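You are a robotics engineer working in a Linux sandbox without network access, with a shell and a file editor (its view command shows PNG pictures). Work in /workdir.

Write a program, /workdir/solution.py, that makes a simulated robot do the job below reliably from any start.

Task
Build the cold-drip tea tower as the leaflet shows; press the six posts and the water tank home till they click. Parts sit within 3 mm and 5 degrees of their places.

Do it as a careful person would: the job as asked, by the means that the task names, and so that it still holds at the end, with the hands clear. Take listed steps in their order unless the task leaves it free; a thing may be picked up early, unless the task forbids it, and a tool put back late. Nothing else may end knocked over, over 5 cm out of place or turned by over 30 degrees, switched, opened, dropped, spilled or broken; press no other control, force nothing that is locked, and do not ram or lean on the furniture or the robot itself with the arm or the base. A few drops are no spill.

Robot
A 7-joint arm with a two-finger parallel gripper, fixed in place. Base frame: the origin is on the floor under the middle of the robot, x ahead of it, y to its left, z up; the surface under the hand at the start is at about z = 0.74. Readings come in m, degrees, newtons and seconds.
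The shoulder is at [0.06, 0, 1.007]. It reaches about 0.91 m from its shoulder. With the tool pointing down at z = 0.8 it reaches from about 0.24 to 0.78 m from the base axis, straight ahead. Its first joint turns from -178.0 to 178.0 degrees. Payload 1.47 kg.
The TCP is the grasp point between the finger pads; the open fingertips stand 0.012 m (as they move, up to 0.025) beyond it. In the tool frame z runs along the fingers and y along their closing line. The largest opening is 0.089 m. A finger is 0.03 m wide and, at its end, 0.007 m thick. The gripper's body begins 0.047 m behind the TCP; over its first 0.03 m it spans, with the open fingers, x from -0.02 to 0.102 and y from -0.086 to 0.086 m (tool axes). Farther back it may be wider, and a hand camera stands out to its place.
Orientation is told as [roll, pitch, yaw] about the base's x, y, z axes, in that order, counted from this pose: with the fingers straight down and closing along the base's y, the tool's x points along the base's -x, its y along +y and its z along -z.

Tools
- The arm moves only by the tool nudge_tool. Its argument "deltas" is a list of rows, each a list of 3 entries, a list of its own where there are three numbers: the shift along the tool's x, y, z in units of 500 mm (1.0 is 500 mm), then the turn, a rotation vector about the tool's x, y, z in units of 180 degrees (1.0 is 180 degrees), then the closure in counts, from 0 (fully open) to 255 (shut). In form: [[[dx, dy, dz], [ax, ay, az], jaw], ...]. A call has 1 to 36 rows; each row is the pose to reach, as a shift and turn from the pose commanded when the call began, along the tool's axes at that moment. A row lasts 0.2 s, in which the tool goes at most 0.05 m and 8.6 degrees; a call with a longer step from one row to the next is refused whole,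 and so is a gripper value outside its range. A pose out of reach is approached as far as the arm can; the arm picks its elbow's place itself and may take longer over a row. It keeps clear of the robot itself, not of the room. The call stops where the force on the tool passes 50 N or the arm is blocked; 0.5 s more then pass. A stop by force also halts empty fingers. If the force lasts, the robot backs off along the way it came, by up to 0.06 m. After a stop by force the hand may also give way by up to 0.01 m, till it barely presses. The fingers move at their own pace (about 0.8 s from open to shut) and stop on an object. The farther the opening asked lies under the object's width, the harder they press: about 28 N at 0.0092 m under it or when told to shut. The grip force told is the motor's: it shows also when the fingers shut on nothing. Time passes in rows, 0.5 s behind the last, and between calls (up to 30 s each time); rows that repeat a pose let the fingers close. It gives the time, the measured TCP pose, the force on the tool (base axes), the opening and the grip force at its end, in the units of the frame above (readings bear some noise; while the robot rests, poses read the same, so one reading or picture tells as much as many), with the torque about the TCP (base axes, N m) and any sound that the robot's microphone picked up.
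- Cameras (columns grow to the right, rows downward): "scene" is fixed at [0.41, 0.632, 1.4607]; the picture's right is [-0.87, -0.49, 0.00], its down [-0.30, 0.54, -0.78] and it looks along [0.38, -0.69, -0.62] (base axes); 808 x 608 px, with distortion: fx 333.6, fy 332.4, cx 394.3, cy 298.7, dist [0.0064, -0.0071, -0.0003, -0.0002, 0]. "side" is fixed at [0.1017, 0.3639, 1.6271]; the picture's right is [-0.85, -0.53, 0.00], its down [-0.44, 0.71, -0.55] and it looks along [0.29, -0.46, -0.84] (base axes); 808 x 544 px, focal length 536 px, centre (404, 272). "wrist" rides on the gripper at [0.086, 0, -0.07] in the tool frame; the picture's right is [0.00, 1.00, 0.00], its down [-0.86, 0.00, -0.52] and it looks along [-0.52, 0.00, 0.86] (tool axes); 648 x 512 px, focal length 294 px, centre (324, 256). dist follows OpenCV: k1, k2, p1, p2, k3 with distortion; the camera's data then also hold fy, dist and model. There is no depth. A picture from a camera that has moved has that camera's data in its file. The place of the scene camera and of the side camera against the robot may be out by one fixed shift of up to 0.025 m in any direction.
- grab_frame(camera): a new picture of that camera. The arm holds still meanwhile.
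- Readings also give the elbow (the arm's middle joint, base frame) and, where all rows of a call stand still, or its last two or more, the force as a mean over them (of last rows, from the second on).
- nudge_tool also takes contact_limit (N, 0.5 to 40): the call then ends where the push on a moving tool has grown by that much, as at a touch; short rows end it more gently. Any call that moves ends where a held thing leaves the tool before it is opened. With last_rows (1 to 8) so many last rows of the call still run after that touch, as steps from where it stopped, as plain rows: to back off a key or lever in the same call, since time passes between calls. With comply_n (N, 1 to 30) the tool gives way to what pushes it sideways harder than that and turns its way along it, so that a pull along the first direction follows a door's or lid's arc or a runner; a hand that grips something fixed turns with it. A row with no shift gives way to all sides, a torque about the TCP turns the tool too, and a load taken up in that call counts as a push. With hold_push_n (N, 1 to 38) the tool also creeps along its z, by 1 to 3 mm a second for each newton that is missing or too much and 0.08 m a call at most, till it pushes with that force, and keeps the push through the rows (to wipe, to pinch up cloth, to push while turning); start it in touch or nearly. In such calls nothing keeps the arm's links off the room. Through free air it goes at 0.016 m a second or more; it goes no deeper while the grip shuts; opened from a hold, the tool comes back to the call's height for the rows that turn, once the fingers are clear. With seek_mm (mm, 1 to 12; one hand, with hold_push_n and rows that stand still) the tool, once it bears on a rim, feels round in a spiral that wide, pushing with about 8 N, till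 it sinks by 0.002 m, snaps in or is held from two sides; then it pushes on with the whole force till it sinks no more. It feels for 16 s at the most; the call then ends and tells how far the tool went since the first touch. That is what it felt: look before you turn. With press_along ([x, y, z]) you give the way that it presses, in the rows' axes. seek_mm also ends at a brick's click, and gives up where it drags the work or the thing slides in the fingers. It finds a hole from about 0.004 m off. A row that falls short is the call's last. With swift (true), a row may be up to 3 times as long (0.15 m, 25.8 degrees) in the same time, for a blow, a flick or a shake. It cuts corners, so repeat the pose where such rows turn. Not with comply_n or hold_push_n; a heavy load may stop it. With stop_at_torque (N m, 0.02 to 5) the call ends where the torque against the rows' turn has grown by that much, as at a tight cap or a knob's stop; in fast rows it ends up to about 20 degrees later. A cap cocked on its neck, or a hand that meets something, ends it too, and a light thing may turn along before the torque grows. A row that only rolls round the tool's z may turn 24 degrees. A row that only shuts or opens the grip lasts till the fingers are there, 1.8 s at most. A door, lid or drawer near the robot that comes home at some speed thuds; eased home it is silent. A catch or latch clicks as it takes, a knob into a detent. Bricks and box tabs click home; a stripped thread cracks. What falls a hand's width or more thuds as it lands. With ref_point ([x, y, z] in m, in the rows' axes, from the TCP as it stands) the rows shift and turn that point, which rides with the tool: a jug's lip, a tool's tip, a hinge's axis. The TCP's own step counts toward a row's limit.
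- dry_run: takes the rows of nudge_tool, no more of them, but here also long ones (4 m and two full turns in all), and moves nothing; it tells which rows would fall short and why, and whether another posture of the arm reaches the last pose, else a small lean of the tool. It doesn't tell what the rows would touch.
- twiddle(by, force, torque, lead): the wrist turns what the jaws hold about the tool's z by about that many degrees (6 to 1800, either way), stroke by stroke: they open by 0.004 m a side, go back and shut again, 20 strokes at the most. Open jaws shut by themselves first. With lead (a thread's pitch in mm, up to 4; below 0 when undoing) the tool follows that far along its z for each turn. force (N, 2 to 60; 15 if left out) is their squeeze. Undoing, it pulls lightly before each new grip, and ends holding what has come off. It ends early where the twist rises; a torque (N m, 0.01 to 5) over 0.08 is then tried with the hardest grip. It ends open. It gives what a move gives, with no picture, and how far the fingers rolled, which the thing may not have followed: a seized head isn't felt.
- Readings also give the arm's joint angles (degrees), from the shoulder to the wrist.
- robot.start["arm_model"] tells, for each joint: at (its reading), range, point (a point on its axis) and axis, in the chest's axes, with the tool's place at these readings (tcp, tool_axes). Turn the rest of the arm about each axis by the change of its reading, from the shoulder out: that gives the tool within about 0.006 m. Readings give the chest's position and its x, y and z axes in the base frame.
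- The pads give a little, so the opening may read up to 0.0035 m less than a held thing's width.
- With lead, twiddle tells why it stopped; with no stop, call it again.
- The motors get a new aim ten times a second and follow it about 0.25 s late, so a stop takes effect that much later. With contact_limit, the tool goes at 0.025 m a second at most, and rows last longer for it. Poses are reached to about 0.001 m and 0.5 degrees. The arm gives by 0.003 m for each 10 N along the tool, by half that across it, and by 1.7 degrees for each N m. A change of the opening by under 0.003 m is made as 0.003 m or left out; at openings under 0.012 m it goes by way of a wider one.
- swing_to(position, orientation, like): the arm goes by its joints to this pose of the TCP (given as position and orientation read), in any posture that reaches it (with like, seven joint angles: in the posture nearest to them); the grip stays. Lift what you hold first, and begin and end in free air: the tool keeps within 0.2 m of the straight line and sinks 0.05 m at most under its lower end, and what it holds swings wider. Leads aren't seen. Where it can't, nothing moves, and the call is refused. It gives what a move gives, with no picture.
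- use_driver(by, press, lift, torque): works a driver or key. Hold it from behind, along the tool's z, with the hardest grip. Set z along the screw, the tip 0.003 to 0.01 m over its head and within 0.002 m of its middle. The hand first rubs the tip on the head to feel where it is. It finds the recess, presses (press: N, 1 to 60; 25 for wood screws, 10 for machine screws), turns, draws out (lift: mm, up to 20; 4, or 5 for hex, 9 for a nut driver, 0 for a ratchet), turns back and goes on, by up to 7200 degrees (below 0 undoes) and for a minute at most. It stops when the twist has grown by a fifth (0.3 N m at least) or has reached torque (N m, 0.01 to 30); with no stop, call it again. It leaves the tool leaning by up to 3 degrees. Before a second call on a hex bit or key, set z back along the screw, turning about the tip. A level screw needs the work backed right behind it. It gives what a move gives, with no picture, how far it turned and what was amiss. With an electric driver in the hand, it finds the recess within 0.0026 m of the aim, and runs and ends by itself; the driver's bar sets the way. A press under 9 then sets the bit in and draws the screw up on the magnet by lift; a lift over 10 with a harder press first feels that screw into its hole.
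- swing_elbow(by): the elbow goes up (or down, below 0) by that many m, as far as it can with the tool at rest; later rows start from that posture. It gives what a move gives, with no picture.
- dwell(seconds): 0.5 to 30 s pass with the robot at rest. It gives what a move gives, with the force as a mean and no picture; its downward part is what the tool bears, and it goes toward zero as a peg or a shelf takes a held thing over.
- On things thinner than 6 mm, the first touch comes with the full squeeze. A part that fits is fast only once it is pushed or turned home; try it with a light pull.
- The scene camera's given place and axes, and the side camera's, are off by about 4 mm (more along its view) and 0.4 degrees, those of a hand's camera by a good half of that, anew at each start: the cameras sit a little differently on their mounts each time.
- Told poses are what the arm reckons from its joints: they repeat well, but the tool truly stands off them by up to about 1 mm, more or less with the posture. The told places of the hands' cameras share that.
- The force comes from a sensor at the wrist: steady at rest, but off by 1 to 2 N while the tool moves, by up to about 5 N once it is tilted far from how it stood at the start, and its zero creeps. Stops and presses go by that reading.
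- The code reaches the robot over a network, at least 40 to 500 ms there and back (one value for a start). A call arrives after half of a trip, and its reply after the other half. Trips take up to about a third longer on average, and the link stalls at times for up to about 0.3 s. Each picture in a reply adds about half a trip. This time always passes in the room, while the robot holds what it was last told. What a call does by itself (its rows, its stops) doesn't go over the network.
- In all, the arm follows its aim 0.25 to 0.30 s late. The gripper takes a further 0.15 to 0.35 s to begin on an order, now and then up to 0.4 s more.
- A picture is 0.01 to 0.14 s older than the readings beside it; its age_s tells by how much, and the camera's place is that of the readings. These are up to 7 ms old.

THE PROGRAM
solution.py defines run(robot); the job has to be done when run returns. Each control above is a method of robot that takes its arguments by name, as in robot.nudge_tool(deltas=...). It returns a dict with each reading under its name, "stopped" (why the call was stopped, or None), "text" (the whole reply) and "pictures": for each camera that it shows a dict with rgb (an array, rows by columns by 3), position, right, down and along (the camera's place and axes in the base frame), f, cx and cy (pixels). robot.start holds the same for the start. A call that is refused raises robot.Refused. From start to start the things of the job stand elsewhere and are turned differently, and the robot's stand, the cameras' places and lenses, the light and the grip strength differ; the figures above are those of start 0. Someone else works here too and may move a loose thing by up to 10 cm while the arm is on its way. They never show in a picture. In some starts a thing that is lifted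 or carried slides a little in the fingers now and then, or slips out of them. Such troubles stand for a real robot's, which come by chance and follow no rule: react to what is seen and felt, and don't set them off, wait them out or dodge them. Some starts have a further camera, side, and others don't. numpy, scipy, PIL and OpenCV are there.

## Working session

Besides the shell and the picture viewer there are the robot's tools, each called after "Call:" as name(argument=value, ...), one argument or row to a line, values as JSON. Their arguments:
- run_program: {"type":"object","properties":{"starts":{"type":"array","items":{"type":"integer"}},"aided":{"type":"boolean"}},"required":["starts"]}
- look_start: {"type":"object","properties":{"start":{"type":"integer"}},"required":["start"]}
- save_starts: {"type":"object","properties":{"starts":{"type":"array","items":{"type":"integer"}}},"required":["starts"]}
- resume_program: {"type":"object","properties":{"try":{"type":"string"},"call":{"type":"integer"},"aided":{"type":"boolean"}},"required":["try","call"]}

Start 0 reads:
clock: 0.0
position: [0.2652, -0.3973, 1.0109]
orientation: [0.0, 0.0, 0.1]
force: [0.0, 0.0, 0.0]
moment: [0.0, 0.0, 0.0]
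opening: 0.0889
finger_force: 0.0
joint angles: [-63.0, -5.7, 0.3, 116.0, 0.0, 69.7, 117.2]
elbow: [0.071, -0.0201, 1.3039]
chest position: [0.0, 0.0, 1.0071]
chest axes: [[1.0, 0.0, 0.0], [0.0, 1.0, 0.0], [0.0, 0.0, 1.0]]
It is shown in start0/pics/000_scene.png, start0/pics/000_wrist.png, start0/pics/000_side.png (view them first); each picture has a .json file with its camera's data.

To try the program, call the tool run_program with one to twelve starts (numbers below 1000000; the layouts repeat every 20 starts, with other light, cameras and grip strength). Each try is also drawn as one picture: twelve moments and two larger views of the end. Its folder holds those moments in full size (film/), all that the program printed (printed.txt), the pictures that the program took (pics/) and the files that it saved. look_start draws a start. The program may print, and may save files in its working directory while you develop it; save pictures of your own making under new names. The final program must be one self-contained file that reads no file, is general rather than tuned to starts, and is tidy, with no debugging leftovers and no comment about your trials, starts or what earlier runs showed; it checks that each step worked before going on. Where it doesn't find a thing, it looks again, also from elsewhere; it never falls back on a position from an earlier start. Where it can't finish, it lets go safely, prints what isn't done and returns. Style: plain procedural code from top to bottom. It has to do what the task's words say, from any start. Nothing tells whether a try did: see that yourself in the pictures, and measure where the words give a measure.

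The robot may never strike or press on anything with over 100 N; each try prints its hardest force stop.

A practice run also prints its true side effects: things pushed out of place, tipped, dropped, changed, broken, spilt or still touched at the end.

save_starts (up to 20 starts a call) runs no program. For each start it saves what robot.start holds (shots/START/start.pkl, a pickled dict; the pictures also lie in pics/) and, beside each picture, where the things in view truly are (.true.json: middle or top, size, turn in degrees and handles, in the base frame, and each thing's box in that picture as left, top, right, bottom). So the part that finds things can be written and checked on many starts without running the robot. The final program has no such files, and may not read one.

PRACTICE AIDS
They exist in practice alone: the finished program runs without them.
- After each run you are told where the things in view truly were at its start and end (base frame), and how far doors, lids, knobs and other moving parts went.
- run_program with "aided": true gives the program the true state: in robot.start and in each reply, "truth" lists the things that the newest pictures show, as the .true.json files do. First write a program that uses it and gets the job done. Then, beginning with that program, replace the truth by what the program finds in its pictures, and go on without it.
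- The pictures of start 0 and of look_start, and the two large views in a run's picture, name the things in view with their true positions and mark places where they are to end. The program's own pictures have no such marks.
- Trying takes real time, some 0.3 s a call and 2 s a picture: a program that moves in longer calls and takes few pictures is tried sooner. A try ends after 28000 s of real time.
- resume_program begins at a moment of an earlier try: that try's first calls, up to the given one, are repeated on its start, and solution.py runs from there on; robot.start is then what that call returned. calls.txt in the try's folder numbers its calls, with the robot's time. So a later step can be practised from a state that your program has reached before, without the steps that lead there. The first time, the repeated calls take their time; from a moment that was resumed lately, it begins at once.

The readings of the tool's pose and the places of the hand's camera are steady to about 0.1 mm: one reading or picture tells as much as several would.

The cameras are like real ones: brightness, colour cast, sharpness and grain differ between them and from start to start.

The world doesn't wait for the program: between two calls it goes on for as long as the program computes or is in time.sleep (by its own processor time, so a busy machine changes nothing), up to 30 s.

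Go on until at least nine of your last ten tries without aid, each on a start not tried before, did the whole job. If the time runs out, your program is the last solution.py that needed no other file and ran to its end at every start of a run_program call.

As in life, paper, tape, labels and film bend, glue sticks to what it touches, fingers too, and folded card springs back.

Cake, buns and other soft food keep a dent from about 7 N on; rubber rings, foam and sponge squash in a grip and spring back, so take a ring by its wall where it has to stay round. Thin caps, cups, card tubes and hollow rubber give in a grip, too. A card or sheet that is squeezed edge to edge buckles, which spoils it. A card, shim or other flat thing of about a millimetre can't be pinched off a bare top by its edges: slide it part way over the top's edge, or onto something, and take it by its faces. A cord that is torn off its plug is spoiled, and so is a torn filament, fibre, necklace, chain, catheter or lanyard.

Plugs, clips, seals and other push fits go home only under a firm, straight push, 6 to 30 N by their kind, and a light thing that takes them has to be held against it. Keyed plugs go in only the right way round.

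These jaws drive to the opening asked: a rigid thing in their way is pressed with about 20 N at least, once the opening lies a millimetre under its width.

```bash
cd /workdir; ls -laR . | head -50; cat start0/pics/*.json; nproc; python3 -V
```

```text
.:
total 16
drwxr-xr-x  4 agent agent 4096 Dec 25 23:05 .
drwxr-xr-x 22 root  root  4096 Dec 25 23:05 ..
drwxr-xr-x  2 agent agent 4096 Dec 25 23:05 pics
drwxr-xr-x  3 agent agent 4096 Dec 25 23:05 start0

./pics:
total 8
drwxr-xr-x 2 agent agent 4096 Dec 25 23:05 .
drwxr-xr-x 4 agent agent 4096 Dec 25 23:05 ..

./start0:
total 12
drwxr-xr-x 3 agent agent 4096 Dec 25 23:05 .
drwxr-xr-x 4 agent agent 4096 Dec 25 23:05 ..
drwxr-xr-x 2 agent agent 4096 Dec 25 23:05 pics

./start0/pics:
total 1796
drwxr-xr-x 2 agent agent   4096 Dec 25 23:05 .
drwxr-xr-x 3 agent agent   4096 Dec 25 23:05 ..
-rw-r--r-- 1 agent agent    274 Jan  1  1970 000_scene.json
-rw-r--r-- 1 agent agent 592488 Jan  1  1970 000_scene.png
-rw-r--r-- 1 agent agent    197 Jan  1  1970 000_side.json
-rw-r--r-- 1 agent agent 690036 Jan  1  1970 000_side.png
-rw-r--r-- 1 agent agent    192 Jan  1  1970 000_wrist.json
-rw-r--r-- 1 agent agent 528655 Jan  1  1970 000_wrist.png
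{"position": [0.41, 0.632, 1.4607], "right": [-0.874, -0.4859, 0.0], "down": [-0.3015, 0.5423, -0.7842], "along": [0.381, -0.6854, -0.6205], "f": 333.6, "cx": 394.3, "cy": 298.7, "fy": 332.4, "dist": [0.0064, -0.0071, -0.0003, -0.0002, 0], "model": "radial", "age_s": 0.047}{"position": [0.1017, 0.3639, 1.6271], "right": [-0.8495, -0.5276, 0.0], "down": [-0.4416, 0.7111, -0.5472], "along": [0.2887, -0.4648, -0.837], "f": 536.1, "cx": 404.0, "cy": 272.0, "age_s": 0.04}{"position": [0.1795, -0.398, 1.0816], "right": [-0.0004, 1.0, -0.001], "down": [0.856, 0.0008, 0.517], "along": [0.517, -0.0007, -0.856], "f": 294.3, "cx": 324.0, "cy": 256.0, "age_s": 0.038}2
Python 3.13.15
```

View /workdir/start0/pics/000_scene.png

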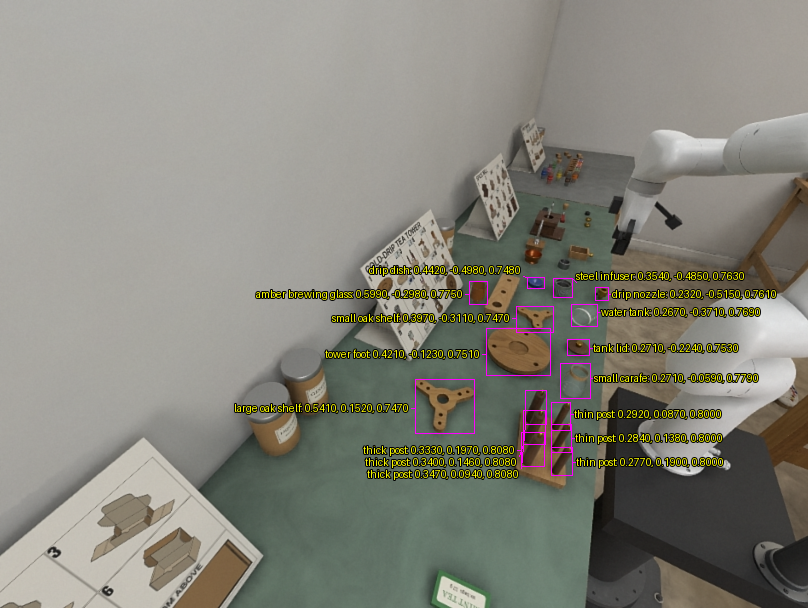

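View /workdir/start0/pics/000_wrist.png

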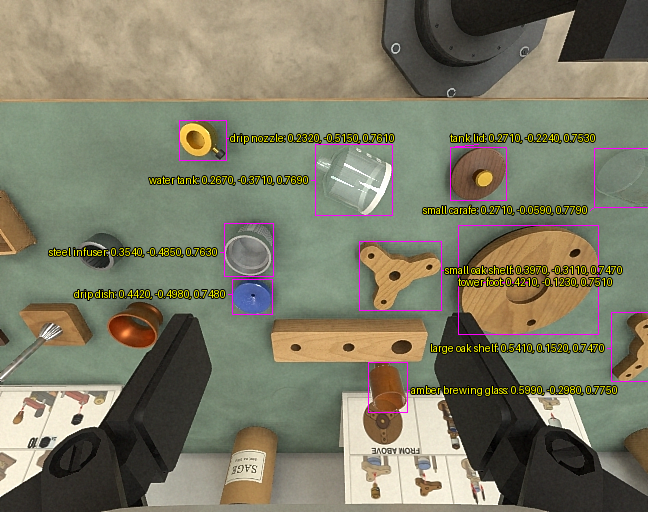

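View /workdir/start0/pics/000_side.png

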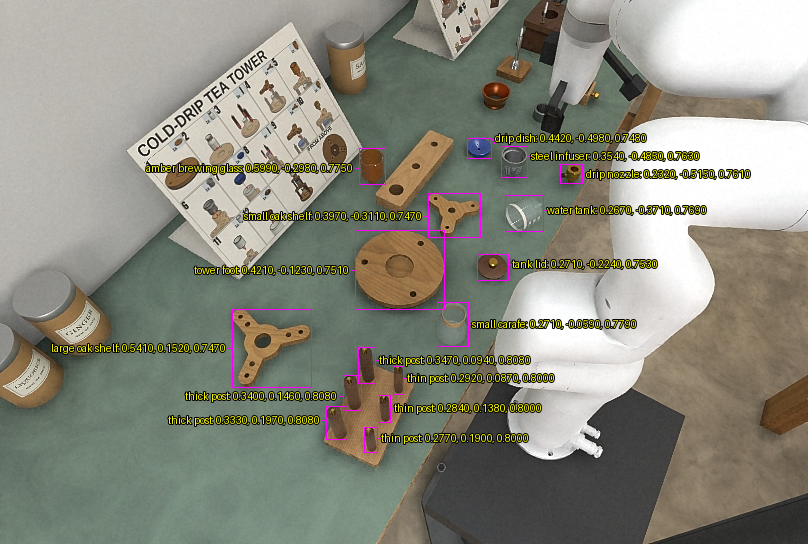

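Call:
save_starts(
  starts=[0,1,2,3,4,5,6,7,8,9,10,11,12,13,14,15,16,17,18,19],
)

```text
shots/0: start.pkl, pics/000_scene.true.json, pics/000_wrist.true.json, pics/000_side.true.json
shots/1: start.pkl, pics/000_scene.true.json, pics/000_wrist.true.json, pics/000_side.true.json
shots/2: start.pkl, pics/000_scene.true.json, pics/000_wrist.true.json, pics/000_side.true.json
shots/3: start.pkl, pics/000_scene.true.json, pics/000_wrist.true.json, pics/000_side.true.json
shots/4: start.pkl, pics/000_scene.true.json, pics/000_wrist.true.json, pics/000_side.true.json
shots/5: start.pkl, pics/000_scene.true.json, pics/000_wrist.true.json, pics/000_side.true.json
shots/6: start.pkl, pics/000_scene.true.json, pics/000_wrist.true.json, pics/000_side.true.json
shots/7: start.pkl, pics/000_scene.true.json, pics/000_wrist.true.json, pics/000_side.true.json
shots/8: start.pkl, pics/000_scene.true.json, pics/000_wrist.true.json, pics/000_side.true.json
shots/9: start.pkl, pics/000_scene.true.json, pics/000_wrist.true.json, pics/000_side.true.json
shots/10: start.pkl, pics/000_scene.true.json, pics/000_wrist.true.json, pics/000_side.true.json
shots/11: start.pkl, pics/000_scene.true.json, pics/000_wrist.true.json, pics/000_side.true.json
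shots/12: start.pkl, pics/000_scene.true.json, pics/000_wrist.true.json, pics/000_side.true.json
shots/13: start.pkl, pics/000_scene.true.json, pics/000_wrist.true.json, pics/000_side.true.json
shots/14: start.pkl, pics/000_scene.true.json, pics/000_wrist.true.json, pics/000_side.true.json
shots/15: start.pkl, pics/000_scene.true.json, pics/000_wrist.true.json, pics/000_side.true.json
shots/16: start.pkl, pics/000_scene.true.json, pics/000_wrist.true.json, pics/000_side.true.json
shots/17: start.pkl, pics/000_scene.true.json, pics/000_wrist.true.json, pics/000_side.true.json
shots/18: start.pkl, pics/000_scene.true.json, pics/000_wrist.true.json, pics/000_side.true.json
shots/19: start.pkl, pics/000_scene.true.json, pics/000_wrist.true.json, pics/000_side.true.json
```

```bash
cd /workdir; ls -R shots | head -40; cat shots/0/pics/*wrist*.true.json; free -g; python3 -c "import cv2, scipy, numpy; print(cv2.__version__, scipy.__version__, numpy.__version__)"; pip list 2>/dev/null
```

```text
shots:
0
1
10
11
12
13
14
15
16
17
18
19
2
3
4
5
6
7
8
9

shots/0:
pics
start.pkl

shots/0/pics:
000_scene.json
000_scene.png
000_scene.true.json
000_side.json
000_side.png
000_side.true.json
000_wrist.json
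000_wrist.png
000_wrist.true.json

shots/1:
pics
start.pkl
{"time_s": 0.0, "things": [{"name": "tower foot", "centre": [0.421, -0.123, 0.751], "size": [0.172, 0.172, 0.022], "yaw": 174.0, "tilt": 0, "foot_top_z": [0.74, 0.762], "box": [458, 225, 598, 334]}, {"name": "small carafe", "centre": [0.271, -0.059, 0.779], "size": [0.053, 0.053, 0.078], "yaw": 133.0, "tilt": 0, "foot_top_z": [0.74, 0.818], "box": [594, 148, 648, 207]}, {"name": "large oak shelf", "centre": [0.541, 0.152, 0.747], "size": [0.149, 0.133, 0.015], "yaw": 16.0, "tilt": 0, "foot_top_z": [0.74, 0.755], "box": [611, 312, 648, 381]}, {"name": "amber brewing glass", "centre": [0.599, -0.298, 0.775], "size": [0.052, 0.052, 0.07], "yaw": -60.0, "tilt": 0, "foot_top_z": [0.74, 0.81], "box": [368, 362, 407, 412]}, {"name": "steel infuser", "centre": [0.354, -0.485, 0.763], "size": [0.054, 0.054, 0.047], "yaw": 58.0, "tilt": 0, "foot_top_z": [0.74, 0.787], "box": [224, 223, 273, 276]}, {"name": "drip dish", "centre": [0.442, -0.498, 0.748], "size": [0.054, 0.054, 0.017], "yaw": 6.0, "tilt": 0, "foot_top_z": [0.74, 0.757], "box": [232, 279, 272, 314]}, {"name": "small oak shelf", "centre": [0.397, -0.311, 0.747], "size": [0.109, 0.098, 0.015], "yaw": 137.0, "tilt": 0, "foot_top_z": [0.74, 0.755], "box": [359, 241, 441, 310]}, {"name": "drip nozzle", "centre": [0.232, -0.515, 0.761], "size": [0.03, 0.042, 0.042], "yaw": 136.0, "tilt": 0, "foot_top_z": [0.74, 0.782], "box": [179, 120, 226, 160]}, {"name": "tank lid", "centre": [0.271, -0.224, 0.753], "size": [0.059, 0.059, 0.027], "yaw": 180.0, "tilt": 0, "foot_top_z": [0.74, 0.767], "box": [450, 147, 506, 200]}, {"name": "thick post", "centre": [0.333, 0.197, 0.808], "size": [0.021, 0.021, 0.122], "yaw": -82.0, "tilt": 0, "foot_top_z": [0.747, 0.869]}, {"name": "thick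 post", "centre": [0.34, 0.146, 0.808], "size": [0.021, 0.021, 0.122], "yaw": -82.0, "tilt": 0, "foot_top_z": [0.747, 0.869]}, {"name": "thick post", "centre": [0.347, 0.094, 0.808], "size": [0.021, 0.021, 0.122], "yaw": -82.0, "tilt": 0, "foot_top_z": [0.747, 0.869]}, {"name": "thin post", "centre": [0.277, 0.19, 0.8], "size": [0.015, 0.015, 0.106], "yaw": -82.0, "tilt": 0, "foot_top_z": [0.747, 0.853]}, {"name": "thin post", "centre": [0.284, 0.138, 0.8], "size": [0.015, 0.015, 0.106], "yaw": -82.0, "tilt": 0, "foot_top_z": [0.747, 0.853]}, {"name": "thin post", "centre": [0.292, 0.087, 0.8], "size": [0.015, 0.015, 0.106], "yaw": -82.0, "tilt": 0, "foot_top_z": [0.747, 0.853]}, {"name": "water tank", "centre": [0.267, -0.371, 0.769], "size": [0.058, 0.058, 0.07], "yaw": -26.0, "tilt": 90, "foot_top_z": [0.737, 0.801], "box": [315, 144, 392, 215]}]}               total        used        free      shared  buff/cache   available
Mem:               3           0           3           0           0           3
Swap:              0           0           0
4.12.0 1.16.1 2.3.5
```

```bash
cd /workdir; cat > show.py <<'E'
import pickle,sys,json,numpy as np
s=pickle.load(open('shots/0/start.pkl','rb'))
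for k,v in s.items():
    if k=='pictures':
        for c,p in v.items(): print(c,{a:(b if a!='rgb' else b.shape) for a,b in p.items()})
    else: print(k,':',v)
for i in range(20):
    s=pickle.load(open(f'shots/{i}/start.pkl','rb'))
    print(i,s['position'],s['orientation'],s['chest position'] if 'chest position' in s else s.get('chest_position'),[(c,p['rgb'].shape,p['f']) for c,p in s['pictures'].items()])
E
python3 show.py; which gcc g++ cc
```

```text
stopped : None
text : clock: 0.0
position: [0.2652, -0.3973, 1.0109]
orientation: [0.0, 0.0, 0.1]
force: [0.0, 0.0, 0.0]
moment: [0.0, 0.0, 0.0]
opening: 0.0889
finger_force: 0.0
joint angles: [-63.0, -5.7, 0.3, 116.0, 0.0, 69.7, 117.2]
elbow: [0.071, -0.0201, 1.3039]
chest position: [0.0, 0.0, 1.0071]
chest axes: [[1.0, 0.0, 0.0], [0.0, 1.0, 0.0], [0.0, 0.0, 1.0]]
clock : 0.0
position : [0.2652, -0.3973, 1.0109]
orientation : [0.0, 0.0, 0.1]
force : [0.0, 0.0, 0.0]
moment : [0.0, 0.0, 0.0]
opening : 0.0889
finger_force : 0.0
joint angles : [-63.0, -5.7, 0.3, 116.0, 0.0, 69.7, 117.2]
elbow : [0.071, -0.0201, 1.3039]
chest position : [0.0, 0.0, 1.0071]
chest axes : [[1.0, 0.0, 0.0], [0.0, 1.0, 0.0], [0.0, 0.0, 1.0]]
scene {'position': array([0.41  , 0.632 , 1.4607]), 'right': array([-0.874 , -0.4859,  0.    ]), 'down': array([-0.3015,  0.5423, -0.7842]), 'along': array([ 0.381 , -0.6854, -0.6205]), 'f': 333.6, 'cx': 394.3, 'cy': 298.7, 'fy': 332.4, 'dist': array([ 0.0064, -0.0071, -0.0003, -0.0002,  0.    ]), 'model': 'radial', 'age_s': 0.047, 'rgb': (608, 808, 3)}
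wrist {'position': array([ 0.1795, -0.398 ,  1.0816]), 'right': array([-4.e-04,  1.e+00, -1.e-03]), 'down': array([8.56e-01, 8.00e-04, 5.17e-01]), 'along': array([ 5.17e-01, -7.00e-04, -8.56e-01]), 'f': 294.3, 'cx': 324.0, 'cy': 256.0, 'age_s': 0.038, 'rgb': (512, 648, 3)}
side {'position': array([0.1017, 0.3639, 1.6271]), 'right': array([-0.8495, -0.5276,  0.    ]), 'down': array([-0.4416,  0.7111, -0.5472]), 'along': array([ 0.2887, -0.4648, -0.837 ]), 'f': 536.1, 'cx': 404.0, 'cy': 272.0, 'age_s': 0.04, 'rgb': (544, 808, 3)}
arm_model : {'at': [-62.99, -5.74, 0.29, 116.03, 0.04, 69.67, 117.22], 'range': [[-175.0, 175.0], [-116.0, 118.0], [-175.0, 175.0], [-3.0, 181.0], [-175.0, 175.0], [-95.0, 178.0], [-175.0, 175.0]], 'point': [[0.06, 0.0, 0.0], [0.06, 0.0, 0.0], [0.0467, 0.0261, 0.2915], [0.0707, -0.0203, 0.2968], [0.2303, -0.3297, 0.2507], [0.2303, -0.3297, 0.2507], [0.2652, -0.3973, 0.1537]], 'axis': [[0.0, 0.0, 1.0], [0.8909, 0.4541, 0.0], [-0.0454, 0.089, 0.995], [0.8886, 0.4586, -0.0005], [0.43, -0.8336, -0.3468], [0.8888, 0.4584, 0.0002], [0.0005, -0.0005, -1.0]], 'slides': [False, False, False, False, False, False, False], 'tcp': [0.2652, -0.3974, 0.0039], 'tool_axes': [[-1.0, -0.001, -0.0005], [-0.001, 1.0, -0.0005], [0.0005, -0.0005, -1.0]]}
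0 [0.2652, -0.3973, 1.0109] [0.0, 0.0, 0.1] [0.0, 0.0, 1.0071] [('scene', (608, 808, 3), 333.6), ('wrist', (512, 648, 3), 294.3), ('side', (544, 808, 3), 536.1)]
1 [0.2871, 0.3598, 1.0576] [0.0, 0.0, 0.0] [-0.0, -0.0001, 1.0071] [('scene', (608, 808, 3), 339.3), ('wrist', (512, 648, 3), 294.3), ('side', (544, 808, 3), 707.3)]
2 [0.3958, 0.3118, 1.097] [0.0, 0.0, 0.0] [0.0002, 0.0001, 1.0071] [('scene', (608, 808, 3), 329.6), ('wrist', (512, 648, 3), 294.3), ('side', (544, 808, 3), 747.3)]
3 [0.3744, 0.1156, 1.086] [0.0, 0.0, 0.0] [-0.0001, -0.0002, 1.0069] [('scene', (608, 808, 3), 422.0), ('wrist', (512, 648, 3), 294.3), ('side', (544, 808, 3), 715.0)]
4 [0.4463, 0.1229, 1.0315] [0.0, 0.0, -0.1] [-0.0, 0.0001, 1.007] [('scene', (608, 808, 3), 329.6), ('wrist', (512, 648, 3), 294.3), ('side', (544, 808, 3), 686.7)]
5 [0.4056, -0.254, 1.0633] [0.0, 0.0, 0.2] [0.0001, -0.0002, 1.007] [('scene', (608, 808, 3), 386.4), ('wrist', (512, 648, 3), 294.3), ('side', (544, 808, 3), 742.3)]
6 [0.4042, 0.2102, 1.0501] [0.1, -0.1, 0.1] [-0.0, 0.0001, 1.0071] [('scene', (608, 808, 3), 315.3), ('wrist', (512, 648, 3), 294.3), ('side', (544, 808, 3), 747.3)]
7 [0.4422, -0.0355, 1.06] [0.0, 0.0, 0.1] [0.0001, -0.0001, 1.0069] [('scene', (608, 808, 3), 421.8), ('wrist', (512, 648, 3), 294.3), ('side', (544, 808, 3), 668.7)]
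8 [0.4414, 0.1392, 1.0048] [0.0, 0.0, 0.0] [-0.0, -0.0001, 1.0072] [('scene', (608, 808, 3), 363.5), ('wrist', (512, 648, 3), 294.3), ('side', (544, 808, 3), 691.3)]
9 [0.3969, -0.314, 1.049] [0.0, 0.0, 0.1] [-0.0, -0.0002, 1.0069] [('scene', (608, 808, 3), 357.5), ('wrist', (512, 648, 3), 294.3), ('side', (544, 808, 3), 747.3)]
10 [0.3915, -0.0055, 1.0806] [0.1, 0.0, 0.1] [-0.0, -0.0, 1.007] [('scene', (608, 808, 3), 381.9), ('wrist', (512, 648, 3), 294.3), ('side', (544, 808, 3), 624.9)]
11 [0.3372, -0.3141, 1.0106] [0.0, 0.0, 0.0] [-0.0, 0.0001, 1.0073] [('scene', (608, 808, 3), 350.8), ('wrist', (512, 648, 3), 294.3), ('side', (544, 808, 3), 747.3)]
12 [0.3836, 0.0656, 1.0587] [0.0, 0.1, 0.0] [0.0, 0.0001, 1.007] [('scene', (608, 808, 3), 355.6), ('wrist', (512, 648, 3), 294.3), ('side', (544, 808, 3), 747.3)]
13 [0.0481, 0.3529, 1.0228] [-0.2, 0.0, -0.1] [-0.0, 0.0002, 1.0069] [('scene', (608, 808, 3), 368.1), ('wrist', (512, 648, 3), 294.3), ('side', (544, 808, 3), 658.7)]
14 [0.4459, -0.1246, 0.9849] [0.0, 0.0, 0.0] [-0.0, 0.0, 1.007] [('scene', (608, 808, 3), 376.8), ('wrist', (512, 648, 3), 294.3), ('side', (544, 808, 3), 552.8)]
15 [0.0512, 0.4314, 1.0925] [0.0, 0.0, 0.0] [-0.0, 0.0, 1.007] [('scene', (608, 808, 3), 415.5), ('wrist', (512, 648, 3), 294.3), ('side', (544, 808, 3), 747.3)]
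16 [0.4608, 0.0429, 0.9975] [0.0, 0.0, 0.0] [-0.0001, 0.0, 1.0071] [('scene', (608, 808, 3), 316.1), ('wrist', (512, 648, 3), 294.3), ('side', (544, 808, 3), 466.0)]
17 [0.4003, 0.1561, 0.9871] [0.0, 0.0, -0.1] [-0.0, -0.0001, 1.007] [('scene', (608, 808, 3), 353.0), ('wrist', (512, 648, 3), 294.3), ('side', (544, 808, 3), 539.2)]
18 [0.4879, 0.012, 0.9943] [0.0, 0.0, 0.0] [0.0001, -0.0002, 1.0072] [('scene', (608, 808, 3), 346.0), ('wrist', (512, 648, 3), 294.3), ('side', (544, 808, 3), 747.3)]
19 [0.0566, 0.3944, 1.0672] [0.1, 0.0, 0.0] [-0.0001, -0.0, 1.007] [('scene', (608, 808, 3), 347.2), ('wrist', (512, 648, 3), 294.3), ('side', (544, 808, 3), 617.9)]which: no gcc in (/usr/local/sbin:/usr/local/bin:/usr/sbin:/usr/bin:/sbin:/bin)
which: no g++ in (/usr/local/sbin:/usr/local/bin:/usr/sbin:/usr/bin:/sbin:/bin)
which: no cc in (/usr/local/sbin:/usr/local/bin:/usr/sbin:/usr/bin:/sbin:/bin)
```

Call:
look_start(
  start=1,
)

```text
clock: 0.0
position: [0.2871, 0.3598, 1.0576]
orientation: [0.0, 0.0, 0.0]
force: [0.0, 0.0, 0.0]
moment: [0.0, 0.0, 0.0]
opening: 0.0888
finger_force: 0.1
joint angles: [57.3, -10.4, 0.4, 113.2, 0.1, 77.3, -122.3]
elbow: [0.0591, -0.0009, 1.305]
chest position: [-0.0, -0.0001, 1.0071]
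chest axes: [[1.0, 0.0, 0.0], [0.0, 1.0, 0.0], [0.0, 0.0, 1.0]]
pictures: runs/002_start1/pics/000_scene.png, runs/002_start1/pics/000_wrist.png, runs/002_start1/pics/000_side.png
```

```bash
cd /workdir; cat > mont.py <<'E'
import sys,cv2,numpy as np
out=sys.argv[1]; cols=int(sys.argv[2]); sc=float(sys.argv[3]); fs=sys.argv[4:]
ims=[cv2.imread(f) for f in fs]
ims=[cv2.resize(i,None,fx=sc,fy=sc,interpolation=cv2.INTER_AREA if sc<1 else cv2.INTER_CUBIC) for i in ims]
h=max(i.shape[0] for i in ims); w=max(i.shape[1] for i in ims)
rows=(len(ims)+cols-1)//cols
M=np.zeros((rows*h,cols*w,3),np.uint8)
for k,i in enumerate(ims):
    M[k//cols*h:k//cols*h+i.shape[0],k%cols*w:k%cols*w+i.shape[1]]=i
    cv2.putText(M,fs[k][-32:],(k%cols*w+3,k//cols*h+14),0,0.45,(0,0,255),1)
cv2.imwrite(out,M)
E
mkdir -p v; python3 mont.py v/a.png 3 0.8 shots/{1,2,3,4,5,6,7,8,9}/pics/000_side.png;  python3 mont.py v/b.png 3 0.8 shots/{10,11,12,13,14,15,16,17,18,19}/pics/000_side.png; python3 mont.py v/c.png 4 0.75 shots/{1,2,3,4,5,6,7,8,9,10,11,12}/pics/000_wrist.png
```

```text
(no output)
```

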